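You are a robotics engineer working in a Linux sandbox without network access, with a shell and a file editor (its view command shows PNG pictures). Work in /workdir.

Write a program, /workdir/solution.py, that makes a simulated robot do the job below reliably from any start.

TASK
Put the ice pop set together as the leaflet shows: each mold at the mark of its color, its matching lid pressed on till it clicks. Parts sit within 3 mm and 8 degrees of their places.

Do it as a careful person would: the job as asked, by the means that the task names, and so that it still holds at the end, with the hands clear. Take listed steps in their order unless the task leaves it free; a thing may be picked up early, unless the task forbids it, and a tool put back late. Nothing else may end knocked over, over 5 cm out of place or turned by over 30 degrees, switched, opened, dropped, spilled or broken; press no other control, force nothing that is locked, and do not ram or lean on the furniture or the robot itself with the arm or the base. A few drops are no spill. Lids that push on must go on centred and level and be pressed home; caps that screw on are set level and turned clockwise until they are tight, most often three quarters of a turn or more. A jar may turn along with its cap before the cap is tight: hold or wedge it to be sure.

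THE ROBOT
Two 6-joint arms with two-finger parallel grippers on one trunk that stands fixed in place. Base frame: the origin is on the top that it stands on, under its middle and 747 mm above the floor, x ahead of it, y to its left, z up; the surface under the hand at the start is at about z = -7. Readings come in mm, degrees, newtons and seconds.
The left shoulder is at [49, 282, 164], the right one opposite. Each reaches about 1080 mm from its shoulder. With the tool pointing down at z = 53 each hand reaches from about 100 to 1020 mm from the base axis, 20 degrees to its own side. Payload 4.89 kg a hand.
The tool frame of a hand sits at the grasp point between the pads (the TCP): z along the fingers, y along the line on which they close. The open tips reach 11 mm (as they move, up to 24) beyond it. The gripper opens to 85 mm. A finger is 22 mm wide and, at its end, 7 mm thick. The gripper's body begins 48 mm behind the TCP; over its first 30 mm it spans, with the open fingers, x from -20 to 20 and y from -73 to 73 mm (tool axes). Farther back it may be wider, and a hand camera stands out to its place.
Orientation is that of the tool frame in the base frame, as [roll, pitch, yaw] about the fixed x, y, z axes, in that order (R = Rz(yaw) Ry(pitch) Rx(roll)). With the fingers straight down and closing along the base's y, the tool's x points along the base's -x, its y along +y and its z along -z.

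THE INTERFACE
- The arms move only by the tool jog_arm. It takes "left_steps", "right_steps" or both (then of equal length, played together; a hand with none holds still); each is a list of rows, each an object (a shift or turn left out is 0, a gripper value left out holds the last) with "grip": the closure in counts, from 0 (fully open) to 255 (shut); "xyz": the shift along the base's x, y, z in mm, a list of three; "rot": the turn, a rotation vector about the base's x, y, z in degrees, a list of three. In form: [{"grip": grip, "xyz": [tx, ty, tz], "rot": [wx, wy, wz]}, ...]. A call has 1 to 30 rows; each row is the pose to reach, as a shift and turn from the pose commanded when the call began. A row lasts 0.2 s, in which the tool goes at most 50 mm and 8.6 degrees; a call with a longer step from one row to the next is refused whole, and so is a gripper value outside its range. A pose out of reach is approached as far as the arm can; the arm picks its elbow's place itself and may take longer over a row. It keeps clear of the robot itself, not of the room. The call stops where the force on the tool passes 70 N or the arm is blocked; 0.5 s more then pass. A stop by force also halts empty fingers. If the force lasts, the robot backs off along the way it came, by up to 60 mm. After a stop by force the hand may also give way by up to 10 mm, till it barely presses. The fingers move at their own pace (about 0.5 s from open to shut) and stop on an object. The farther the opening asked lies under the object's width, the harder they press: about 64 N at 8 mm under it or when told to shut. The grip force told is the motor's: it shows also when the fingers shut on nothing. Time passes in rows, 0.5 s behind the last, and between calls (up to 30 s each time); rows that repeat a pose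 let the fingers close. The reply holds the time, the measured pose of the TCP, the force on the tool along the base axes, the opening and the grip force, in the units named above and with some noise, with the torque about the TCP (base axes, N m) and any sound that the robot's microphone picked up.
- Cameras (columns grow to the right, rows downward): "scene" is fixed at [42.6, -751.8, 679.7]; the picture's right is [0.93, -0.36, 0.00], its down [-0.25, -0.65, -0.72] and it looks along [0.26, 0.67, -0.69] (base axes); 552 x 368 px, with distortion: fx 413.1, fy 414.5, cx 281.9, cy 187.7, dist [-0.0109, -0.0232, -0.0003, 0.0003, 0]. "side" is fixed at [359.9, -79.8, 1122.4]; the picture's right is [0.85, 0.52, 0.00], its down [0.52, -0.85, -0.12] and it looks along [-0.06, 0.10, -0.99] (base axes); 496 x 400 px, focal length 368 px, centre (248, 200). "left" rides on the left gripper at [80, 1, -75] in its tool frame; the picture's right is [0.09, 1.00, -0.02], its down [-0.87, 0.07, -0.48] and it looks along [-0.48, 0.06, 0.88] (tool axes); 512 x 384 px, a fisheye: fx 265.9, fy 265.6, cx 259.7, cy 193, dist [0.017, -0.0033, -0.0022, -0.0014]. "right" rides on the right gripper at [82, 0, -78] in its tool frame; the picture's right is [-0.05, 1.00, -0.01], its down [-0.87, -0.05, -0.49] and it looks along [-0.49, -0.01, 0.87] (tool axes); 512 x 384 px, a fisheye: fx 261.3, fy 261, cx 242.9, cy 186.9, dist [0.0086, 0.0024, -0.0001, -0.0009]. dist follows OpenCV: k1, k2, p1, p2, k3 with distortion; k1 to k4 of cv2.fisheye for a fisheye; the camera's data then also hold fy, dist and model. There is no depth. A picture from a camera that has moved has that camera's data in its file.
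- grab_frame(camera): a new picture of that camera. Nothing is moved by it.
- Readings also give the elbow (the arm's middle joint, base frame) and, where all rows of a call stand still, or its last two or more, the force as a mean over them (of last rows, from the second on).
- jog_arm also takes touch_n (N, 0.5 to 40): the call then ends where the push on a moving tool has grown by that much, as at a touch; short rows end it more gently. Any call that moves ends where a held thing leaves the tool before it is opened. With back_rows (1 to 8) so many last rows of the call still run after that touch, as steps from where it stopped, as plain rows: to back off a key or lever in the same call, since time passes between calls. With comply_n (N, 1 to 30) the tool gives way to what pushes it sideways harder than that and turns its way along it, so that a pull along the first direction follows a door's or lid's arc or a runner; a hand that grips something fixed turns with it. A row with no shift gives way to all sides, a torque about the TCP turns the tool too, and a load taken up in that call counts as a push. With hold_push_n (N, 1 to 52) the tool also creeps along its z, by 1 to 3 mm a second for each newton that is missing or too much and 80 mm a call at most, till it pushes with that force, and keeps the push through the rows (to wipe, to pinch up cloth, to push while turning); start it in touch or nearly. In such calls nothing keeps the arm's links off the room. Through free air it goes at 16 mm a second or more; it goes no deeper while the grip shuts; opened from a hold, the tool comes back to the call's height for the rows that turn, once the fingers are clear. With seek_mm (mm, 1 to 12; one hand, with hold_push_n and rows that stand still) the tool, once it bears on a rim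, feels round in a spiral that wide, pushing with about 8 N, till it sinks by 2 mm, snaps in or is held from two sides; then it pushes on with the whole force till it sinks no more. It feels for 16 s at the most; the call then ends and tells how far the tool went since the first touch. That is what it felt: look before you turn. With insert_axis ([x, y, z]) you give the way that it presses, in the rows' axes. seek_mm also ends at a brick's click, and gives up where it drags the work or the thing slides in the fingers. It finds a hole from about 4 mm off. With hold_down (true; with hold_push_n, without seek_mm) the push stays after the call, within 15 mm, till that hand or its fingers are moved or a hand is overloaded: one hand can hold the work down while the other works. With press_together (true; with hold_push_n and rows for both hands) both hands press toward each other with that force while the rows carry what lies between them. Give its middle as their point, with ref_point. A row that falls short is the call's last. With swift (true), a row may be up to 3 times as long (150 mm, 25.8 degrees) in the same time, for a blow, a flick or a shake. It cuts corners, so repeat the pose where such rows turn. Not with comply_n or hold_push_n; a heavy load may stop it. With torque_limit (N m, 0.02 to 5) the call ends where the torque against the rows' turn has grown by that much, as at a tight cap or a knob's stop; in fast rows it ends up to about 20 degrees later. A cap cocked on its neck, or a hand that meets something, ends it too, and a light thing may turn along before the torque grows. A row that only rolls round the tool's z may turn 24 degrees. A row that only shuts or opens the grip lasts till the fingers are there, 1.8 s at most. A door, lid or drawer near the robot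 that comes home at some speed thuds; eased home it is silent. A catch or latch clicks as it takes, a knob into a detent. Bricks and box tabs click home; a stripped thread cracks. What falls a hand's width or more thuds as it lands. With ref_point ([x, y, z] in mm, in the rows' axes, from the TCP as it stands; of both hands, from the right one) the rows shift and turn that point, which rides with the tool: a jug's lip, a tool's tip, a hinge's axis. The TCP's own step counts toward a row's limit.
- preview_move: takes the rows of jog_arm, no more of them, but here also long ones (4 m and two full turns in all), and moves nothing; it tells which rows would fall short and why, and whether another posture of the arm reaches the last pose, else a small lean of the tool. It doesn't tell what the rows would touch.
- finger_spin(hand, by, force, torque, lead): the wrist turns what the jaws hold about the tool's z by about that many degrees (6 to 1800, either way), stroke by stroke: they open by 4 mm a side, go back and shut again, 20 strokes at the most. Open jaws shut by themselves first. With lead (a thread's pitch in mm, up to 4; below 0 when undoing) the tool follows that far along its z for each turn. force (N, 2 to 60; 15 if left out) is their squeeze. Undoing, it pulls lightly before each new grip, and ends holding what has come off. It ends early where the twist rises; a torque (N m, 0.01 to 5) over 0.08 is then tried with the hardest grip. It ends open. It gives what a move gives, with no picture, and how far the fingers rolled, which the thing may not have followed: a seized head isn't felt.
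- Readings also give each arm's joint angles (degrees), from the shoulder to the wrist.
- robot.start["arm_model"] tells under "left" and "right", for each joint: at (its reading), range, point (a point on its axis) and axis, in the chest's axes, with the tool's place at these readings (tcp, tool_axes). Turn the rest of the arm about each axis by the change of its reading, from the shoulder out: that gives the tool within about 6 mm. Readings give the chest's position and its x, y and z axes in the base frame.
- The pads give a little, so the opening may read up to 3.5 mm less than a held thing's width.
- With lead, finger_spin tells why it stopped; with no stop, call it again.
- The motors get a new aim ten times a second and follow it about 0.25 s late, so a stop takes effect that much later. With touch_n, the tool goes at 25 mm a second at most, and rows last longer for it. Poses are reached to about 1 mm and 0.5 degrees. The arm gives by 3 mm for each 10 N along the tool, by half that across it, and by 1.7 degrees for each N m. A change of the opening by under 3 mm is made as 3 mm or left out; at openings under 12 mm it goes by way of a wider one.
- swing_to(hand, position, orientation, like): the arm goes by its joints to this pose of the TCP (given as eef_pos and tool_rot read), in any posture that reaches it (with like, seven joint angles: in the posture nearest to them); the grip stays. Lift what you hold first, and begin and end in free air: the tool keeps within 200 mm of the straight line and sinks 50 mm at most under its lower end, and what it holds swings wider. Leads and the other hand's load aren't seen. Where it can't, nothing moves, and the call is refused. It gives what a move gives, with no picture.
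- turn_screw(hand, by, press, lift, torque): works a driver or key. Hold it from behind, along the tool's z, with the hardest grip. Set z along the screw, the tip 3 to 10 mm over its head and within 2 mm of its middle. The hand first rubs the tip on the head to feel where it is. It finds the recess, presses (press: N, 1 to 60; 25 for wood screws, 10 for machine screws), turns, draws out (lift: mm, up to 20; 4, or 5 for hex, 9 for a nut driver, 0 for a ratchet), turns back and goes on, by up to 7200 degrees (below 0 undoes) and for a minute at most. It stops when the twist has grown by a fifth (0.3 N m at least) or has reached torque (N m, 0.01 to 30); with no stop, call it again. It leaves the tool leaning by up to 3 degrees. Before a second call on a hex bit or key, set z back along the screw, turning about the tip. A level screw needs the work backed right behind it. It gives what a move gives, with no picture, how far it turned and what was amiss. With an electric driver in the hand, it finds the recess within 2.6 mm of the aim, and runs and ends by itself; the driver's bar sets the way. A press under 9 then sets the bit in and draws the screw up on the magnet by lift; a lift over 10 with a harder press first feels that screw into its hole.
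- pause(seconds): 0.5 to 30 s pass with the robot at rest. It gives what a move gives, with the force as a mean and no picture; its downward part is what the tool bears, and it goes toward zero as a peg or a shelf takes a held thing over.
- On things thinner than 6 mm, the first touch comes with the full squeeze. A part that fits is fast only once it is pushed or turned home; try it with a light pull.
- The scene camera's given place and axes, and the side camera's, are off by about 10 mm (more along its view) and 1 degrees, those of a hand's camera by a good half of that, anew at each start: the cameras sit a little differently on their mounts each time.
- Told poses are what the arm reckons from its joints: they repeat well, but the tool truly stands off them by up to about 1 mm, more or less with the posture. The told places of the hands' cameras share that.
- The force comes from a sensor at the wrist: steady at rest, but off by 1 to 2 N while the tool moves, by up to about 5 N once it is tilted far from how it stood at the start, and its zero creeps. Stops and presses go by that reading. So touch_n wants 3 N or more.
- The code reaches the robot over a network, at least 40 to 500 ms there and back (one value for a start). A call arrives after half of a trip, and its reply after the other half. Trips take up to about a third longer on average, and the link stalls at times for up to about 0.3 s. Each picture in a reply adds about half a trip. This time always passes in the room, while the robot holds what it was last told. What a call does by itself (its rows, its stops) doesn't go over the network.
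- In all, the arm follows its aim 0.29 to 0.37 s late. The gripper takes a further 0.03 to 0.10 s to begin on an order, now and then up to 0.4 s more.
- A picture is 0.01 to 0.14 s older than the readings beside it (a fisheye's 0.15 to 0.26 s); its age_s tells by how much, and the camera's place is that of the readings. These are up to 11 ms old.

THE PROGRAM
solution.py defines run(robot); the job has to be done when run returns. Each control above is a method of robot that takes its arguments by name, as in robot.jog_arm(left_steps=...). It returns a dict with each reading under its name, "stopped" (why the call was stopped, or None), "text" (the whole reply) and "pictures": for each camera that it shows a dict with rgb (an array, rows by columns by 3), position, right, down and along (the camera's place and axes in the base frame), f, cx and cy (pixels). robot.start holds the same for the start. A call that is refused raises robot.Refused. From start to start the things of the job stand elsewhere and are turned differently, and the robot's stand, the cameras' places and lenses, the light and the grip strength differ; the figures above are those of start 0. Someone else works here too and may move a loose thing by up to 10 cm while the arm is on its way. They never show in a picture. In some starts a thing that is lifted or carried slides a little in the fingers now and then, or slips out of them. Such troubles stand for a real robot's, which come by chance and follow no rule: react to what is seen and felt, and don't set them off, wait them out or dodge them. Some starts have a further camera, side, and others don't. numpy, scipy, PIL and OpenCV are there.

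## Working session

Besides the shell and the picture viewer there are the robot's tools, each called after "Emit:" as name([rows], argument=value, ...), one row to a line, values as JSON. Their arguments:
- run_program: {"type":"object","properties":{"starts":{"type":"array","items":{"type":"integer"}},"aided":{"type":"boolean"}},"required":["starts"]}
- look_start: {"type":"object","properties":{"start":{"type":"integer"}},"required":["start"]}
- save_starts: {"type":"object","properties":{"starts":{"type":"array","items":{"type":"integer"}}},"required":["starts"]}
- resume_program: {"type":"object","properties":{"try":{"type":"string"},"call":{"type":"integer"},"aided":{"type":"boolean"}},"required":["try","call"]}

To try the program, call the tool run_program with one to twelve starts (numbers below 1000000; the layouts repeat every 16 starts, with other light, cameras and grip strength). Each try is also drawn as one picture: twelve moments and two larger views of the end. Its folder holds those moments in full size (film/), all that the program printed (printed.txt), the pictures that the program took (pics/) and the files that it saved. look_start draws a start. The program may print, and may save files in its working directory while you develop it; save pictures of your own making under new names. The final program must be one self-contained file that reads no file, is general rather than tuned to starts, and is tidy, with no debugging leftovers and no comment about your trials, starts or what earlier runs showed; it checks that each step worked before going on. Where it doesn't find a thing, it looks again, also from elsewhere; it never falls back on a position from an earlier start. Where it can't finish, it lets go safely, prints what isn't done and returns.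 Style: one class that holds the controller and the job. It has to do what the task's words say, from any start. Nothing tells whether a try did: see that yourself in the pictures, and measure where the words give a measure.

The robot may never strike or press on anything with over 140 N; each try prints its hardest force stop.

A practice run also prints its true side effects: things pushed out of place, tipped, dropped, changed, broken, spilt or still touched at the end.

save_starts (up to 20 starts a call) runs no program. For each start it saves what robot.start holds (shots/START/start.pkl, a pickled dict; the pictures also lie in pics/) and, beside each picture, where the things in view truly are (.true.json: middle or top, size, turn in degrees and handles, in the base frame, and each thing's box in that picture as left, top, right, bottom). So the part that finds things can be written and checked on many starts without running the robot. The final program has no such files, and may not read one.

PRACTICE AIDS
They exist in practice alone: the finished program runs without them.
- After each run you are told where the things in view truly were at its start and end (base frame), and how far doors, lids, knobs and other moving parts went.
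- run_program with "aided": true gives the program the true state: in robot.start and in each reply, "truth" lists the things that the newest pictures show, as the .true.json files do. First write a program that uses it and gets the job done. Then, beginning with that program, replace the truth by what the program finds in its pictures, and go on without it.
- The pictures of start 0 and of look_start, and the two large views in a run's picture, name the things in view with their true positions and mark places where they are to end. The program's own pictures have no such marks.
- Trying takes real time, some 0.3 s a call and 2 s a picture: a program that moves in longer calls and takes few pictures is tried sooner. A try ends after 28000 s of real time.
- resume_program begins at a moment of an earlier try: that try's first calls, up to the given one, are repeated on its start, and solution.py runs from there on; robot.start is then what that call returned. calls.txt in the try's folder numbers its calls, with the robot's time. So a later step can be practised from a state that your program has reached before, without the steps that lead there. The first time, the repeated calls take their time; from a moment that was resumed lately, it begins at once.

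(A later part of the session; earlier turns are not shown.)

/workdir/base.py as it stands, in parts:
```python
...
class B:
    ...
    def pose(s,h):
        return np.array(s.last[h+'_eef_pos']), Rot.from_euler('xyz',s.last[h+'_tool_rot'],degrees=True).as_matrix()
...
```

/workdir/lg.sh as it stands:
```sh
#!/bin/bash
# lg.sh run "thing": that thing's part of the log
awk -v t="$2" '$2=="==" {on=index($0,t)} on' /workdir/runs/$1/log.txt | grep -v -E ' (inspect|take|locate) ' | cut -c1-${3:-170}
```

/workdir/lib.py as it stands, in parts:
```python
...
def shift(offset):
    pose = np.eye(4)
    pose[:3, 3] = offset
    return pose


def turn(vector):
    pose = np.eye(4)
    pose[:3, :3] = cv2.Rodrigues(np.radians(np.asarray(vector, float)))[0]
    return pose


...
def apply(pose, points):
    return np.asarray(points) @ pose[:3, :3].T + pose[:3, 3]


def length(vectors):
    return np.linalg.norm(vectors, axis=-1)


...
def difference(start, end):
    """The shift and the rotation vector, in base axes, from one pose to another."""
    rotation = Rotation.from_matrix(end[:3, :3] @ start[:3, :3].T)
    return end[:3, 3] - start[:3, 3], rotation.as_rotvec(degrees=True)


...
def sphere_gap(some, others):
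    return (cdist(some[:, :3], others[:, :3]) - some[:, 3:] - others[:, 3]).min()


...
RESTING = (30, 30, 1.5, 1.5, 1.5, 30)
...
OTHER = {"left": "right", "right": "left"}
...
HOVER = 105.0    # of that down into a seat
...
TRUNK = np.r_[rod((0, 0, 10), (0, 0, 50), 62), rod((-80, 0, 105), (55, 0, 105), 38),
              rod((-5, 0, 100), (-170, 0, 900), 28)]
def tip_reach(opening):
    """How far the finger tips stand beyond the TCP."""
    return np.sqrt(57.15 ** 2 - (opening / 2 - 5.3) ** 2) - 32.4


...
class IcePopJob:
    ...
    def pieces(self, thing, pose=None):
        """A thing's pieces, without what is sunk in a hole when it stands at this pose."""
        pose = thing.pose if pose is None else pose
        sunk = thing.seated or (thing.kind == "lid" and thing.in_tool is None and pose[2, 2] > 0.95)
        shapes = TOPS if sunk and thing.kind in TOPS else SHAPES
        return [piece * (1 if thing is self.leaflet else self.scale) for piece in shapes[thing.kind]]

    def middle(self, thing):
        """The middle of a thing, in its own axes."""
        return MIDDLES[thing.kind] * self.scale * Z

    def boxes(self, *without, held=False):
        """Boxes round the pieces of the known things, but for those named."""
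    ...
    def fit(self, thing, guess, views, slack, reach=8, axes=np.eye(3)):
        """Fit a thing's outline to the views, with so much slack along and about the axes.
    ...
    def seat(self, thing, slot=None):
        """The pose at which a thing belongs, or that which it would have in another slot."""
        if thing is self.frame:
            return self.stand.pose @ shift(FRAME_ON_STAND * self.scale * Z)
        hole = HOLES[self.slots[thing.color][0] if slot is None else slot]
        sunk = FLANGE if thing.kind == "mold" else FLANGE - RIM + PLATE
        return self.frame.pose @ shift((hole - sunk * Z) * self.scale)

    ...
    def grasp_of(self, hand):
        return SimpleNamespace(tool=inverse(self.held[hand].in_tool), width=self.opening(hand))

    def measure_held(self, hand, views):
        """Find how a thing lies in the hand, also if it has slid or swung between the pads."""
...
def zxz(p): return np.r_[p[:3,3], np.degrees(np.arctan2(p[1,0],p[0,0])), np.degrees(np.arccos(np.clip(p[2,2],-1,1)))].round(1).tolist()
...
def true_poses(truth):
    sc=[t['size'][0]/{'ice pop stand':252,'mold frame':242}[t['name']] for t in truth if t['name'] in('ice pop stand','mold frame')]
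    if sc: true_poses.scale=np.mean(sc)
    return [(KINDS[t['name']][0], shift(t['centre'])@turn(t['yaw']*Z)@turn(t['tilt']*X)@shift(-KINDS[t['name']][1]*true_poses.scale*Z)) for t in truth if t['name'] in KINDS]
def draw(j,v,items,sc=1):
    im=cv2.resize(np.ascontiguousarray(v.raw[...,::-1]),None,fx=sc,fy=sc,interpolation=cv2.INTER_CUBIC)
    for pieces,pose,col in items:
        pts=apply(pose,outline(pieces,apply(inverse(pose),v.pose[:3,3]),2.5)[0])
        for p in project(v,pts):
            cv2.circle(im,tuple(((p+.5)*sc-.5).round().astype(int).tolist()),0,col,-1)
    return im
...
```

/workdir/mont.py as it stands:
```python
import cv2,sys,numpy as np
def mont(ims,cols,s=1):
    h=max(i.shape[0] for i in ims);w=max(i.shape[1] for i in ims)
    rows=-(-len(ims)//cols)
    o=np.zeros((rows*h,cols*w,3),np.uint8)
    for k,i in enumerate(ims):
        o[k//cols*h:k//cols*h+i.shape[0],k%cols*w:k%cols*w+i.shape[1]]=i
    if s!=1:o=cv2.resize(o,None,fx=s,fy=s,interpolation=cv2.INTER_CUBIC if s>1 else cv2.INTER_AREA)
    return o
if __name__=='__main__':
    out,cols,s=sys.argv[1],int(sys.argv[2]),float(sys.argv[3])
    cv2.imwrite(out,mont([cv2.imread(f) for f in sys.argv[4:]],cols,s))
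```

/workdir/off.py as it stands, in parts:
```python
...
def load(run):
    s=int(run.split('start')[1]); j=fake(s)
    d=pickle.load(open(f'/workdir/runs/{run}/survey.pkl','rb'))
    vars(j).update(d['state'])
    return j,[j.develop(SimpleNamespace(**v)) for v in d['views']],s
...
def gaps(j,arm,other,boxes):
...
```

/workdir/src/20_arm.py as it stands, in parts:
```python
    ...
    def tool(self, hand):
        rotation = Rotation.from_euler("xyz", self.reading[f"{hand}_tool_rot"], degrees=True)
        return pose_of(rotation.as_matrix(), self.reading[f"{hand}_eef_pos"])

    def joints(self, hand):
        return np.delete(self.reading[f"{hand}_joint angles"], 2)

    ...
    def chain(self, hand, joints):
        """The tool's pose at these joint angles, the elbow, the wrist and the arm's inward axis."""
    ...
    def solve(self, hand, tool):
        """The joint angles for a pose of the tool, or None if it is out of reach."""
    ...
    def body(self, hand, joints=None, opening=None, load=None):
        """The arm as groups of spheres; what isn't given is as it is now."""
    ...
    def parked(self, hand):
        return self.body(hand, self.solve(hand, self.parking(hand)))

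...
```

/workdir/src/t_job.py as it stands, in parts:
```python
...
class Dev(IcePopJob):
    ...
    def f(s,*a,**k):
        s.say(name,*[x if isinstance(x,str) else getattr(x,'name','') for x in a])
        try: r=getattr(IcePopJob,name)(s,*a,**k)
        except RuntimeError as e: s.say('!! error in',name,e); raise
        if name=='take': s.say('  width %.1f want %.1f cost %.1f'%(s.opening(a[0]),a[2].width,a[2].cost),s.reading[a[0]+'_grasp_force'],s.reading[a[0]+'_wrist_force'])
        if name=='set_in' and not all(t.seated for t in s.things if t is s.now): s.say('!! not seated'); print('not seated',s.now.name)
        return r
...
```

```bash
cd /workdir && ./lg.sh 013_start6 "red lid" 210 | grep -v -E 'fit (sight_seat|measure)|push' | uniq -f1 -w 30 | head -70 | cut -c1-200; grep -c 'push 52' runs/013*/log.txt;  grep -c 'push 40' runs/013*/log.txt | tr '\n' ' '
```

```text
971 == red lid
978 pick red lid
982   fit pick red lid score 1.00 seen 1.00 moved 0.8 2.2 err 1.6 0.6
987   width 12.0 want 11.9 cost 14.7 62.7 [-0.6, 1.5, 0.9]
990 set_in right 
1004   touch set_in {'step': 2, 'touch_n': 5} [-0.4 -0.5 10.2]
1005 !! snap stopped in row 4 (right hand): it sank and bears again, or is held from two sides; the commanded pose is now the measured one [3.0, -1.0, 1.5] [-0.5, -0.8, 1.9]
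1008 !! not seated
1015 sweep right
1025 sweep left
1041 sweep right
1051 sweep left
1067 pick red lid
1072   fit pick red lid score 0.66 seen 1.00 moved 1.3 1.0 err 2.2 0.8
1077   width 12.0 want 11.9 cost 0.0 62.8 [-0.1, -0.2, 1.9]
1080 set_in right 
1086 !! error in set_in the red lid isn't seen in the right hand
1086 set_in right 
1093 !! error in set_in the red lid isn't seen in the right hand
1093 set_in right 
1100 !! error in set_in the red lid isn't seen in the right hand
1100 lay_down right
1103   touch lay_down {'step': 5, 'touch_n': 4} [ 0.3  0.5 29. ]
1112 pick red lid
1116   fit pick red lid score 0.77 seen 1.00 moved 0.2 0.6 err 2.0 0.4
1121   width 12.0 want 11.9 cost 0.0 63.1 [2.1, 1.2, 1.0]
1124 set_in left 
1130 !! error in set_in the red lid isn't seen in the left hand
1130 set_in left 
1156 !! not seated
1162 pick red lid
1167   fit pick red lid score 0.65 seen 1.00 moved 3.7 0.6 err 4.6 0.2
1172   width 12.0 want 11.9 cost 0.0 62.8 [-0.5, 0.5, 0.7]
1175 set_in right 
1181 !! error in set_in the red lid isn't seen in the right hand
1181 set_in right 
1188 !! error in set_in the red lid isn't seen in the right hand
1188 set_in right 
1195 !! error in set_in the red lid isn't seen in the right hand
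1195 == red lid
1195 set_in right 
1202 !! error in set_in the red lid isn't seen in the right hand
1202 set_in right 
1203 !! noway travel right at [43.3, 2.7, 106.8, 109.4, 87.3, 57.8] other [-19.6, -21.1, 90.0, 69.0, 90.1, -19.8] goal [  47.91    4.93  108.31  112.35   92.8  -122.67]
1203 !! error in set_in the right hand finds no free way
1203 set_in right 
1203 !! noway travel right at [43.3, 2.7, 106.8, 109.4, 87.3, 57.8] other [-19.6, -21.1, 90.0, 69.0, 90.1, -19.8] goal [  47.91    4.93  108.31  112.35   92.8  -122.67]
1203 !! error in set_in the right hand finds no free way
1203 lay_down right
1205   touch lay_down {'step': 5, 'touch_n': 4} [-0.4 -0.2 30.3]
1215 pick red lid
1219   fit pick red lid score 0.73 seen 1.00 moved 0.6 0.5 err 2.0 0.4
1224   width 12.0 want 11.9 cost 0.0 62.7 [1.7, 0.6, 1.4]
1227 set_in left 
1227 !! noway travel left at [-10.6, -34.3, 138.5, 105.1, 89.5, 139.1] other [-20.1, -21.0, 89.7, 68.6, 89.7, -19.9] goal [ 40.33  -1.46 113.52 110.75  88.62  19.67]
1227 !! error in set_in the left hand finds no free way
1227 set_in left 
1227 !! noway travel left at [-10.6, -34.3, 138.5, 105.1, 89.5, 139.1] other [-20.1, -21.0, 89.7, 68.6, 89.7, -19.9] goal [ 40.33  -1.46 113.52 110.75  88.62  19.67]
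1227 !! error in set_in the left hand finds no free way
1227 set_in left 
1227 !! noway travel left at [-10.6, -34.3, 138.5, 105.1, 89.5, 139.1] other [-20.1, -21.0, 89.7, 68.6, 89.7, -19.9] goal [ 40.33  -1.46 113.52 110.75  88.62  19.67]
1227 !! error in set_in the left hand finds no free way
1227 lay_down left
1229   touch lay_down {'step': 5, 'touch_n': 4} [ 0.7  0.4 20.4]
1237 sweep right
1247 sweep left
1263 pick red lid
1267   fit pick red lid score 0.59 seen 1.00 moved 2.2 0.6 err 2.7 0.6
1272   width 12.0 want 11.9 cost 0.0 63.2 [1.8, 0.3, 1.1]
1275 set_in left 
runs/013_start0/log.txt:0
runs/013_start1/log.txt:0
runs/013_start13/log.txt:0
runs/013_start18/log.txt:0
runs/013_start5/log.txt:0
runs/013_start6/log.txt:4
runs/013_start7/log.txt:0
runs/013_start9/log.txt:0
runs/013_start0/log.txt:0 runs/013_start1/log.txt:1 runs/013_start13/log.txt:0 runs/013_start18/log.txt:0 runs/013_start5/log.txt:0 runs/013_start6/log.txt:4 runs/013_start7/log.txt:3 runs/013_start9/log.txt:0 
```

```bash
cd /workdir && cat >> off.py <<'EOF'
import re
_c={}
def at(run,call):
    if run not in _c: _c.clear(); _c[run]=load(run)
    j,vs,_=_c[run]; k=int(np.argmin([abs(v.call-call) for v in vs])); v=vs[k]
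    for t,d in zip(j.things,v.things): vars(t).update(d)
    j.held={h:n and [t for t in j.things if t.name==n][0] for h,n in v.held.items()}
    j.reading=getattr(v,'reading',j.reading)
    return j,vs[:k+1]
def named(j,n): return [t for t in j.things if t.name==n][0]
def err(j,t,pose,v):
    c=[q@turn(a*Z)@shift(j.middle(t)) for k,q in true_poses(v.truth) if k==t.kind for a in(0,180)]
    if not c: return np.array([np.nan]*2)
    e=min((difference(q,pose@shift(j.middle(t))) for q in c),key=lambda d:length(d[0])+length(d[1]))
    return np.array([length(e[0]),length(e[1])])
EOF
cat > a.py <<'EOF'
from off import *
R=[]
for r in ['013_start%d'%k for k in (0,1,18,5,6,7,9,13)]:
    L=open(f'runs/{r}/log.txt').read()
    for c,n in re.findall(r'(\d+)   fit pick (\w+ \w+)',L):
        if r.endswith('t6') and int(c)>650 and n in('red lid','green lid'): continue
        j,vs=at(r,int(c)); t=named(j,n); v=vs[-1]
        fs=[j.fit(t,t.pose,[v],s) for s in (RESTING,(3,3,.2,.2,.2,3),(.5,.5,.2,.2,.2,.5))]
        row=np.r_[err(j,t,t.pose,v),np.ravel([err(j,t,f.pose,v) for f in fs])]
        if row[1]<20 and row[0]<8: R.append(row)
        if np.nanmax(row[::2])>2.5 or min(f.score for f in fs)<.7: print(r,c,n,'up' if t.pose[2,2]>.8 else '',row.round(1),np.round([f.score for f in fs],2),round(fs[0].seen,2))
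print(np.nanmean(R,0),np.nanpercentile(R,95,0),len(R))
EOF
python3 a.py
```

```text
013_start0 509 red mold up [0.9 1.2 2.9 8.8 1.5 1.  1.  1.2] [0.4  0.28 0.36] 1.0
013_start0 523 red mold up [0.9 1.3 2.4 6.9 2.4 1.  1.  1.3] [0.31 0.39 0.32] 1.0
013_start0 537 red mold up [1.4 1.7 3.2 8.6 2.1 1.5 1.5 1.7] [0.41 0.31 0.29] 1.0
013_start0 914 red lid up [1.8 0.7 2.8 0.3 2.2 0.4 1.7 0.7] [1.   1.   0.72] 1.0
013_start1 408 orange mold  [  8.1 167.3   8.1 167.7   7.8 167.3   7.9 167.3] [1.   1.   0.98] 1.0
013_start18 692 yellow lid  [11.6 94.2 11.9 94.1 11.6 94.1 11.6 94.2] [0.93 0.9  0.9 ] 0.78
013_start18 818 red lid  [11.8 94.5 11.9 94.4 11.7 94.5 11.7 94.5] [0.91 0.92 0.9 ] 0.76
013_start5 366 blue mold  [1.5 0.5 2.8 0.3 2.4 0.5 1.7 0.5] [1.   1.   0.98] 1.0
013_start6 97 white frame up [72.4  0.8 70.5  0.3 71.9  1.3 72.3  0.9] [0.06 0.06 0.02] 0.77
013_start6 156 purple mold  [2.3 0.5 2.6 0.7 2.8 0.2 2.3 0.3] [0.99 1.   0.83] 1.0
013_start6 215 blue mold  [1.8 0.1 2.8 0.2 2.1 0.1 1.9 0.2] [0.93 0.93 0.92] 1.0
013_start6 335 yellow mold  [1.9 0.5 2.5 0.3 2.  0.5 1.9 0.5] [0.92 0.91 0.91] 1.0
013_start6 407 orange mold  [2.2 0.8 2.4 0.7 2.7 0.8 2.3 0.8] [1.   0.99 0.99] 1.0
013_start6 469 red mold  [2.  0.3 3.5 0.3 2.4 0.4 2.1 0.3] [0.97 0.96 0.95] 1.0
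013_start6 629 green lid up [0.7 0.5 4.9 3.  2.3 0.6 0.7 0.5] [0.9  0.96 0.81] 1.0
013_start9 230 blue mold  [  8.7 167.6   8.7 167.6   8.7 167.6   8.7 167.6] [0.92 0.92 0.92] 1.0
013_start9 868 red lid up [1.9 1.6 2.6 0.6 2.  0.4 2.  1.6] [0.61 0.73 0.72] 1.0
013_start13 341 yellow mold  [2.3 1.1 2.7 1.1 3.1 1.  2.6 1. ] [0.93 0.92 0.91] 1.0
[1.01 0.63 1.38 0.77 1.14 0.58 1.01 0.62] [1.9  1.4  2.76 1.34 2.32 1.05 1.94 1.4 ] 112
```

```bash
cd /workdir && ./lg.sh 013_start0 "red mold" 120 | grep -v 'sight_seat white' | head -24; ./lg.sh 013_start7 "yellow mold" 120 | grep -v 'sight_seat white' | uniq -f1 -w 30| head -24; ./lg.sh 013_start18 "white frame" | head -6; ./lg.sh 013_start13 "yellow mold" | head -12;  grep -h -E '!! (arrive|noway)' runs/013_start{13,9}/log.txt
```

```text
453 == red mold
460 pick red mold
465   fit pick red mold score 1.00 seen 1.00 moved 0.6 0.6 err 1.1 0.4
470   width 45.6 want 45.4 cost 7.4 59.5 [-0.1, 0.4, 1.7]
473   fit measure_held red mold score 1.00 seen 0.91 moved 0.8 0.4 err 0.9 0.1
473 hand_over right  
480   fit measure_held red mold score 0.64 seen 0.91 moved 0.3 0.4 err 1.5 0.8
480   fit measure_held red mold score 0.61 seen 0.90 moved 7.7 1.3 err 2.9 1.2
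480   fit measure_held red mold score 0.64 seen 0.89 moved 8.3 1.3 err 1.0 1.6
480   fit measure_held red mold score 0.64 seen 0.90 moved 7.9 1.0 err 2.5 0.9
480   fit measure_held red mold score 0.43 seen 0.86 moved 2.0 1.9 err 1.2 9.9
480   fit measure_held red mold score 0.55 seen 0.88 moved 1.2 2.2 err 2.4 10.1
480   fit measure_held red mold score 0.61 seen 0.88 moved 3.0 9.1 err 1.6 3.3
480   fit measure_held red mold score 0.42 seen 0.89 moved 2.5 9.7 err 2.2 2.2
480   fit measure_held red mold score 0.24 seen 0.89 moved 1.0 8.5 err 5.6 16.7
480   fit measure_held red mold score 0.25 seen 0.88 moved 0.4 4.4 err 2.0 20.6
480   fit measure_held red mold score 0.09 seen 1.00 moved 5.7 2.1 err 10.3 38.1
480   fit measure_held red mold score 0.25 seen 0.85 moved 6.1 6.3 err 10.5 33.6
486   width 28.4 want 28.5 cost 0.0 62.7 [-1.4, 1.6, 0.8]
492   fit measure_held red mold score 0.74 seen 0.89 moved 0.5 0.7 err 1.1 1.3
492   fit measure_held red mold score 0.66 seen 0.90 moved 4.6 0.6 err 3.7 1.1
492   fit measure_held red mold score 0.26 seen 0.89 moved 3.6 2.6 err 5.5 3.4
492   fit measure_held red mold score 0.73 seen 0.89 moved 8.6 0.8 err 1.1 1.2
492   fit measure_held red mold score 0.47 seen 0.88 moved 5.6 1.1 err 6.7 11.5
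330 == yellow mold
337 pick yellow mold
341   fit pick yellow mold score 1.00 seen 1.00 moved 1.1 0.6 err 1.0 0.8
346   width 42.3 want 42.5 cost 7.5 46.0 [-0.7, -1.4, 0.0]
349   fit measure_held yellow mold score 0.98 seen 0.81 moved 1.4 0.6 err 0.9 1.0
349 hand_over left  
357   fit measure_held yellow mold score 0.59 seen 0.83 moved 1.3 0.7 err 2.8 0.9
363   width 26.4 want 26.6 cost 0.0 42.3 [-0.4, 0.1, 1.5]
369   fit measure_held yellow mold score 0.43 seen 0.89 moved 0.7 0.4 err 1.9 1.4
369 !! error in hand_over the yellow mold isn't seen in the right hand
369 set_in right 
376   fit measure_held yellow mold score 0.77 seen 0.82 moved 1.9 1.2 err 1.1 1.5
384   touch set_in {'step': 2, 'touch_n': 5} [0.8 0.1 6.2]
390   fit sits yellow mold score 0.68 seen 1.00 moved 1.5 0.8 err 1.7 0.8
87 == white frame
94 pick white frame
98   fit pick white frame score 1.00 seen 0.77 moved 0.5 0.1 err 0.6 0.2
100 !! error in pick the right hand hasn't got hold of the white frame
106 pick white frame
110   fit pick white frame score 1.00 seen 0.77 moved 0.8 0.2 err 0.4 0.2
330 == yellow mold
337 pick yellow mold
341   fit pick yellow mold score 0.93 seen 1.00 moved 0.7 0.3 err 2.7 1.1
346   width 47.3 want 46.8 cost 7.5 24.6 [-0.1, 0.2, 1.1]
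349   fit measure_held yellow mold score 0.99 seen 0.90 moved 1.2 0.8 err 1.3 1.4
349 hand_over left  
357   fit measure_held yellow mold score 0.65 seen 0.90 moved 0.4 0.8 err 0.7 1.7
357   fit measure_held yellow mold score 0.67 seen 0.89 moved 8.6 1.0 err 0.4 1.2
357   fit measure_held yellow mold score 0.64 seen 0.90 moved 8.6 1.3 err 0.7 1.3
357   fit measure_held yellow mold score 0.58 seen 0.93 moved 1.0 10.5 err 9.7 11.6
357   fit measure_held yellow mold score 0.28 seen 0.89 moved 2.5 2.5 err 2.2 10.1
357   fit measure_held yellow mold score 0.24 seen 0.86 moved 1.0 1.9 err 1.5 8.4
305 !! arrive right at [48.6, -22.3, 132.8, 111.0, 90.5, -9.1] other [54.9, 26.7, 60.4, 67.6, 81.9, -158.5] goal [ 48.64 -17.72 139.13 121.96  90.5   -9.41]
648 !! arrive left at [69.6, 64.8, 16.6, 80.5, 89.9, -157.3] other [-19.6, -21.2, 90.1, 69.2, 90.4, -19.6] goal [  69.98   65.67   15.45   81.06   89.91 -158.82]
648 !! noway park left at [69.6, 64.8, 16.6, 80.5, 89.9, -157.3] other [-19.6, -21.2, 90.1, 69.2, 90.4, -19.6] goal [-10.27 -23.82  91.45  67.63  90.   -10.27]
661 !! arrive left at [69.5, 64.9, 16.0, 79.0, 90.8, -157.1] other [-19.8, -21.0, 89.9, 68.9, 90.0, -19.8] goal [  70.     65.92   14.97   80.78   89.92 -158.75]
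727 !! arrive right at [48.0, -24.3, 130.5, 107.4, 89.9, -9.2] other [54.4, 26.8, 54.0, 61.3, 81.5, -157.0] goal [ 48.06 -19.82 137.71 119.03  89.98  -9.07]
213 !! arrive left at [19.1, 9.4, 125.2, 147.2, 58.5, -66.9] other [-10.2, -23.9, 91.6, 67.8, 90.0, -10.2] goal [ 19.18   9.55 124.8  146.55  58.73 -67.03]
213 !! noway look left at [19.1, 9.4, 125.2, 147.2, 58.5, -66.9] other [-10.2, -23.9, 91.6, 67.8, 90.0, -10.2] goal [ 34.83  10.7   96.71 105.9   96.83 -77.43]
213 !! noway look left at [19.1, 9.4, 125.2, 147.2, 58.5, -66.9] other [-10.2, -23.9, 91.6, 67.8, 90.0, -10.2] goal [  34.83   10.54   97.73  109.79   96.83 -102.61]
213 !! noway look left at [19.1, 9.4, 125.2, 147.2, 58.5, -66.9] other [-10.2, -23.9, 91.6, 67.8, 90.0, -10.2] goal [ 41.93  21.91  80.5   86.59 105.48 -43.26]
213 !! noway look left at [19.1, 9.4, 125.2, 147.2, 58.5, -66.9] other [-10.2, -23.9, 91.6, 67.8, 90.0, -10.2] goal [  34.66   10.37   98.8   113.93   95.14 -132.91]
213 !! noway look left at [19.1, 9.4, 125.2, 147.2, 58.5, -66.9] other [-10.2, -23.9, 91.6, 67.8, 90.0, -10.2] goal [  32.55    8.7    91.58  102.08   96.77 -104.91]
213 !! noway look left at [19.1, 9.4, 125.2, 147.2, 58.5, -66.9] other [-10.2, -23.9, 91.6, 67.8, 90.0, -10.2] goal [ 34.84  10.66  96.97 106.89  96.96 -83.88]
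213 !! noway look left at [19.1, 9.4, 125.2, 147.2, 58.5, -66.9] other [-10.2, -23.9, 91.6, 67.8, 90.0, -10.2] goal [  34.81   10.5    97.98  110.76   96.62 -109.09]
```

```bash
cd /workdir && ./lg.sh 013_start0 "red mold" 120 | grep -v -E 'fit (sight_seat|meas)' | sed -n '6,14p'; ./lg.sh 013_start13 "yellow mold" | grep -v 'fit meas' | sed -n '5,10p'; cat > a.py <<'EOF'
from off import *
def shows(items,cols=3,s=1,crop=None,out='v/a.png'):
    ims=[]
    for r,c in items:
        j,vs=at(r,c); v=vs[-1]
        im=draw(j,v,[(j.pieces(t),t.pose,(255,0,255)) for t in j.things if t.pose is not None],s)
        if crop: im=im[crop[1]*s:crop[3]*s,crop[0]*s:crop[2]*s].copy()
        cv2.putText(im,'%s %d %s'%(r[9:],v.call,v.hand),(3,14),0,.5,(0,255,255)); ims.append(im)
    cv2.imwrite(out,mont(ims,cols))
EOF
tail -n +2 a.py >> off.py; python3 -c "
from off import *
shows([('013_start0',478),('013_start0',480),('013_start0',509),('013_start7',367),('013_start7',369),('013_start13',357)])"
```

```text
486   width 28.4 want 28.5 cost 0.0 62.7 [-1.4, 1.6, 0.8]
492 lay_down left
503 pick red mold
509   fit pick red mold score 0.40 seen 1.00 moved 2.3 7.6 err 2.9 8.8
509 !! error in pick the red mold isn't where it was
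517 pick red mold
523   fit pick red mold score 0.31 seen 1.00 moved 1.6 5.6 err 2.4 6.9
523 !! error in pick the red mold isn't where it was
531 pick red mold
349 hand_over left  
365 !! error in hand_over the right hand hasn't got hold of the yellow mold
365 hand_over left  
379   width 31.3 want 29.4 cost 0.0 24.2 [-3.7, -0.7, 3.9]
385 set_in right 
393   fit sight_seat white frame score 0.97 seen 0.58 moved 2.9 0.6 err 3.0 0.7
```

View /workdir/v/a.png

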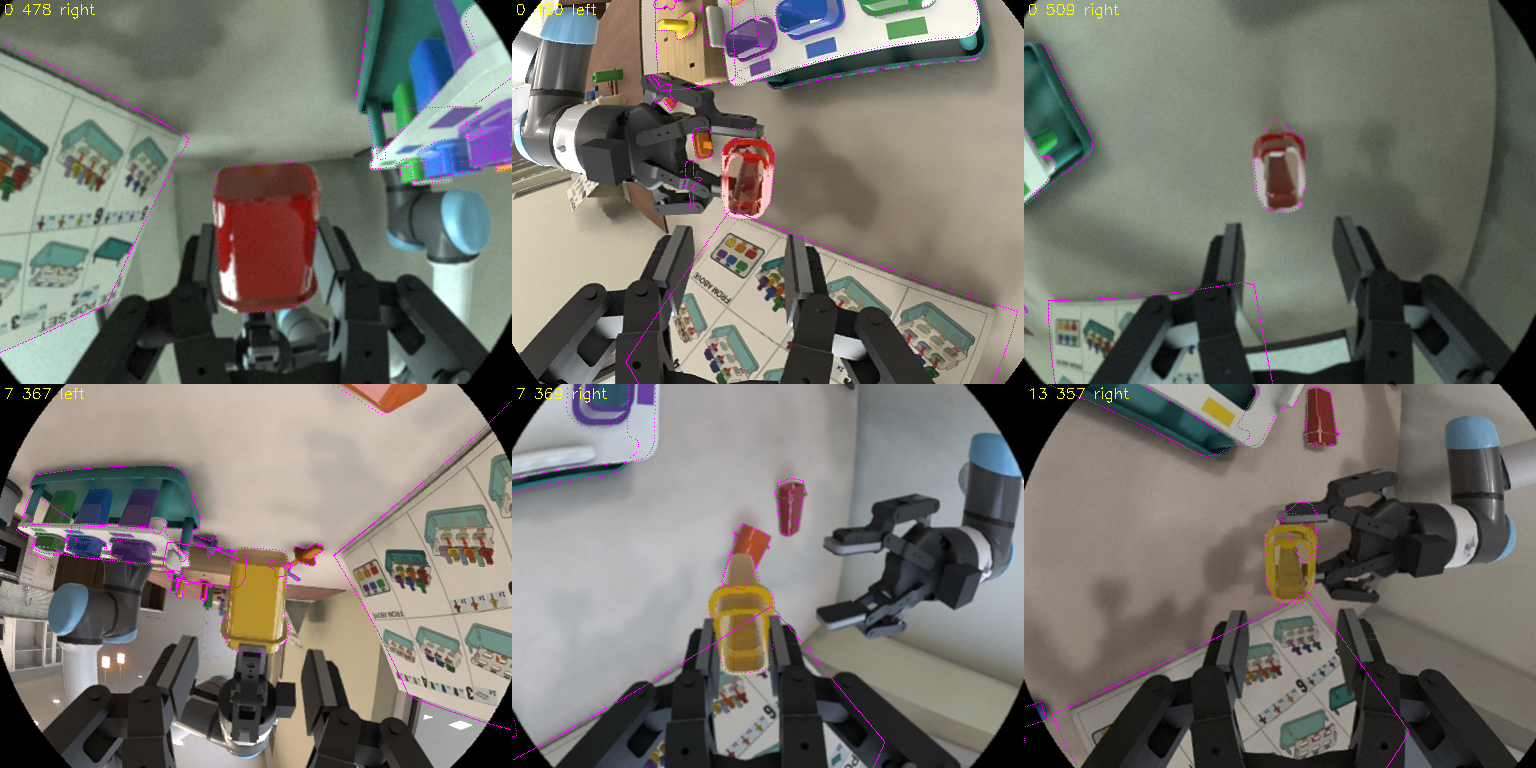

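```bash
cd /workdir && cat > a.py <<'EOF'
from off import *
def pairs(j,h,q,oq,op=40):
    a=j.body(h,np.array(q),op); o=j.body(OTHER[h],np.array(oq),op); r={}
    N=('foot','upper','fore','head','gripper')
    for i,n in enumerate(N):
        r[n+'-trunk']=sphere_gap(getattr(a,n),TRUNK)
        for m in N[i+2:]: r[n+'-'+m]=sphere_gap(getattr(a,n),getattr(a,m))
        for m in N: r[n+'-o'+m]=sphere_gap(getattr(a,n),getattr(o,m))
    return {k:round(float(v)) for k,v in r.items() if v<90}
j,vs=at('013_start13',305)
for q,oq in (([48.6, -22.3, 132.8, 111.0, 90.5, -9.1],[54.9, 26.7, 60.4, 67.6, 81.9, -158.5]),([48.0, -24.3, 130.5, 107.4, 89.9, -9.2],[54.4, 26.8, 54.0, 61.3, 81.5, -157.0])):
    print(zxz(j.chain('right',np.array(q))[0]),pairs(j,'right',q,oq))
print(zxz(j.chain('right',np.array([ 48.64,-17.72,139.13,121.96,90.5,-9.41]))[0]))
for c in (98,110):
    j,vs=at('013_start18',c); print(c,zxz(vs[-1].tool),j.joints('right'),pairs(j,'right',j.joints('right'),j.joints('left')))
j,vs=at('013_start0',492); t=j.held['left']; j.measure_held('left',vs[-2:]); g=j.grasp_of('left'); print(g.tool.round(2),g.width,apply(g.tool, tip_reach(g.width) * Z),j.scale)
for yaw in(0,180):
    for up in (0,30,HOVER):
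        q=j.solve('left',shift(up*Z)@j.seat(t)@turn(yaw*Z)@g.tool); print(q, q is not None and gaps(j,j.body('left',q,40),j.parked('right'),j.boxes(t,j.frame)))
EOF
python3 a.py; sed -n '97,101p' runs/013_start18/calls.txt;  sed -n '296,307p' runs/013_start13/calls.txt | tr '\n' ';'; ./lg.sh 013_start13 "green mold" 100| grep -v 'fit meas' | tail -14
```

```text
[164.7, -101.7, 178.8, -122.3, 179.3] {'fore-ohead': 61, 'fore-ogripper': 26, 'head-ohead': 64, 'head-ogripper': 29, 'gripper-ogripper': 46}
[165.2, -102.2, 202.1, -122.8, 178.8] {'fore-ohead': 77, 'fore-ogripper': 25, 'head-ohead': 80, 'head-ogripper': 28, 'gripper-ogripper': 58}
[164.1, -102.0, 123.5, -122.0, 179.3]
98 [447.3, -74.9, 92.2, 102.8, 179.9] [ 26.7  12.8 115.9 128.8  89.9 103.9] {}
110 [443.1, -38.4, 92.5, 103.4, 179.8] [ 30.5  15.4 112.3 127.9  89.9 107.1] {}
[[ 1.    0.    0.    0.08]
 [ 0.   -1.   -0.01  0.67]
 [ 0.    0.01 -1.   98.01]
 [ 0.    0.    0.    1.  ]] 28.4 [ 0.14  0.49 73.96] 1.0021359906366032
[ 45.41  -3.   131.61 128.58  89.53 154.27] {'box': 15, 'left': 54}
[ 45.41  -6.1  128.98 122.85  89.53 154.27] {'box': 30, 'left': 35}
[ 45.41 -11.57 121.18 109.58  89.53 154.27] {'left': 1}
[ 46.18  -2.89 131.54 128.71  90.47 -24.97] {'box': 17, 'left': 54}
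[ 46.18  -5.99 128.91 122.98  90.47 -24.97] {'box': 31, 'left': 35}
[ 46.18 -11.46 121.12 109.72  90.47 -24.97] {'left': 1}
97 199.0 s pause
98 199.3 s grab_frame
99 203.0 s jog_arm
100 205.0 s jog_arm
101 207.2 s jog_arm
296 597.2 s jog_arm;297 598.4 s pause;298 598.7 s grab_frame;299 600.1 s pause;300 600.4 s grab_frame;301 602.0 s jog_arm;302 603.4 s jog_arm;303 604.7 s jog_arm;304 607.3 s jog_arm;305 608.5 s jog_arm;306 615.5 s jog_arm;307 617.6 s jog_arm;272 hand_over left  
286   width 29.3 want 29.4 cost 0.0 24.3 [-2.6, 0.2, 2.9]
292 set_in right 
300   fit sight_seat white frame score 0.99 seen 0.69 moved 0.6 0.5 err 1.0 0.5
300   fit sight_seat white frame score 0.99 seen 0.60 moved 0.5 0.1 err 0.9 0.0
300   fit sight_seat white frame score 0.98 seen 0.69 moved 0.7 0.1 err 0.8 0.2
305 !! arrive right at [48.6, -22.3, 132.8, 111.0, 90.5, -9.1] other [54.9, 26.7, 60.4, 67.6, 81.9, 
305 !! error in set_in the right hand fell short: no room for the arm
305 set_in right 
314   fit sight_seat white frame score 0.96 seen 0.67 moved 1.4 0.4 err 1.5 0.5
314   fit sight_seat white frame score 0.98 seen 0.62 moved 0.3 0.2 err 0.7 0.1
314   fit sight_seat white frame score 0.97 seen 0.68 moved 0.4 0.0 err 0.7 0.3
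322   touch set_in {'step': 2, 'touch_n': 5} [0.2 0.5 5.9]
328   fit sits green mold score 0.98 seen 1.00 moved 1.7 1.1 err 0.7 1.1
```

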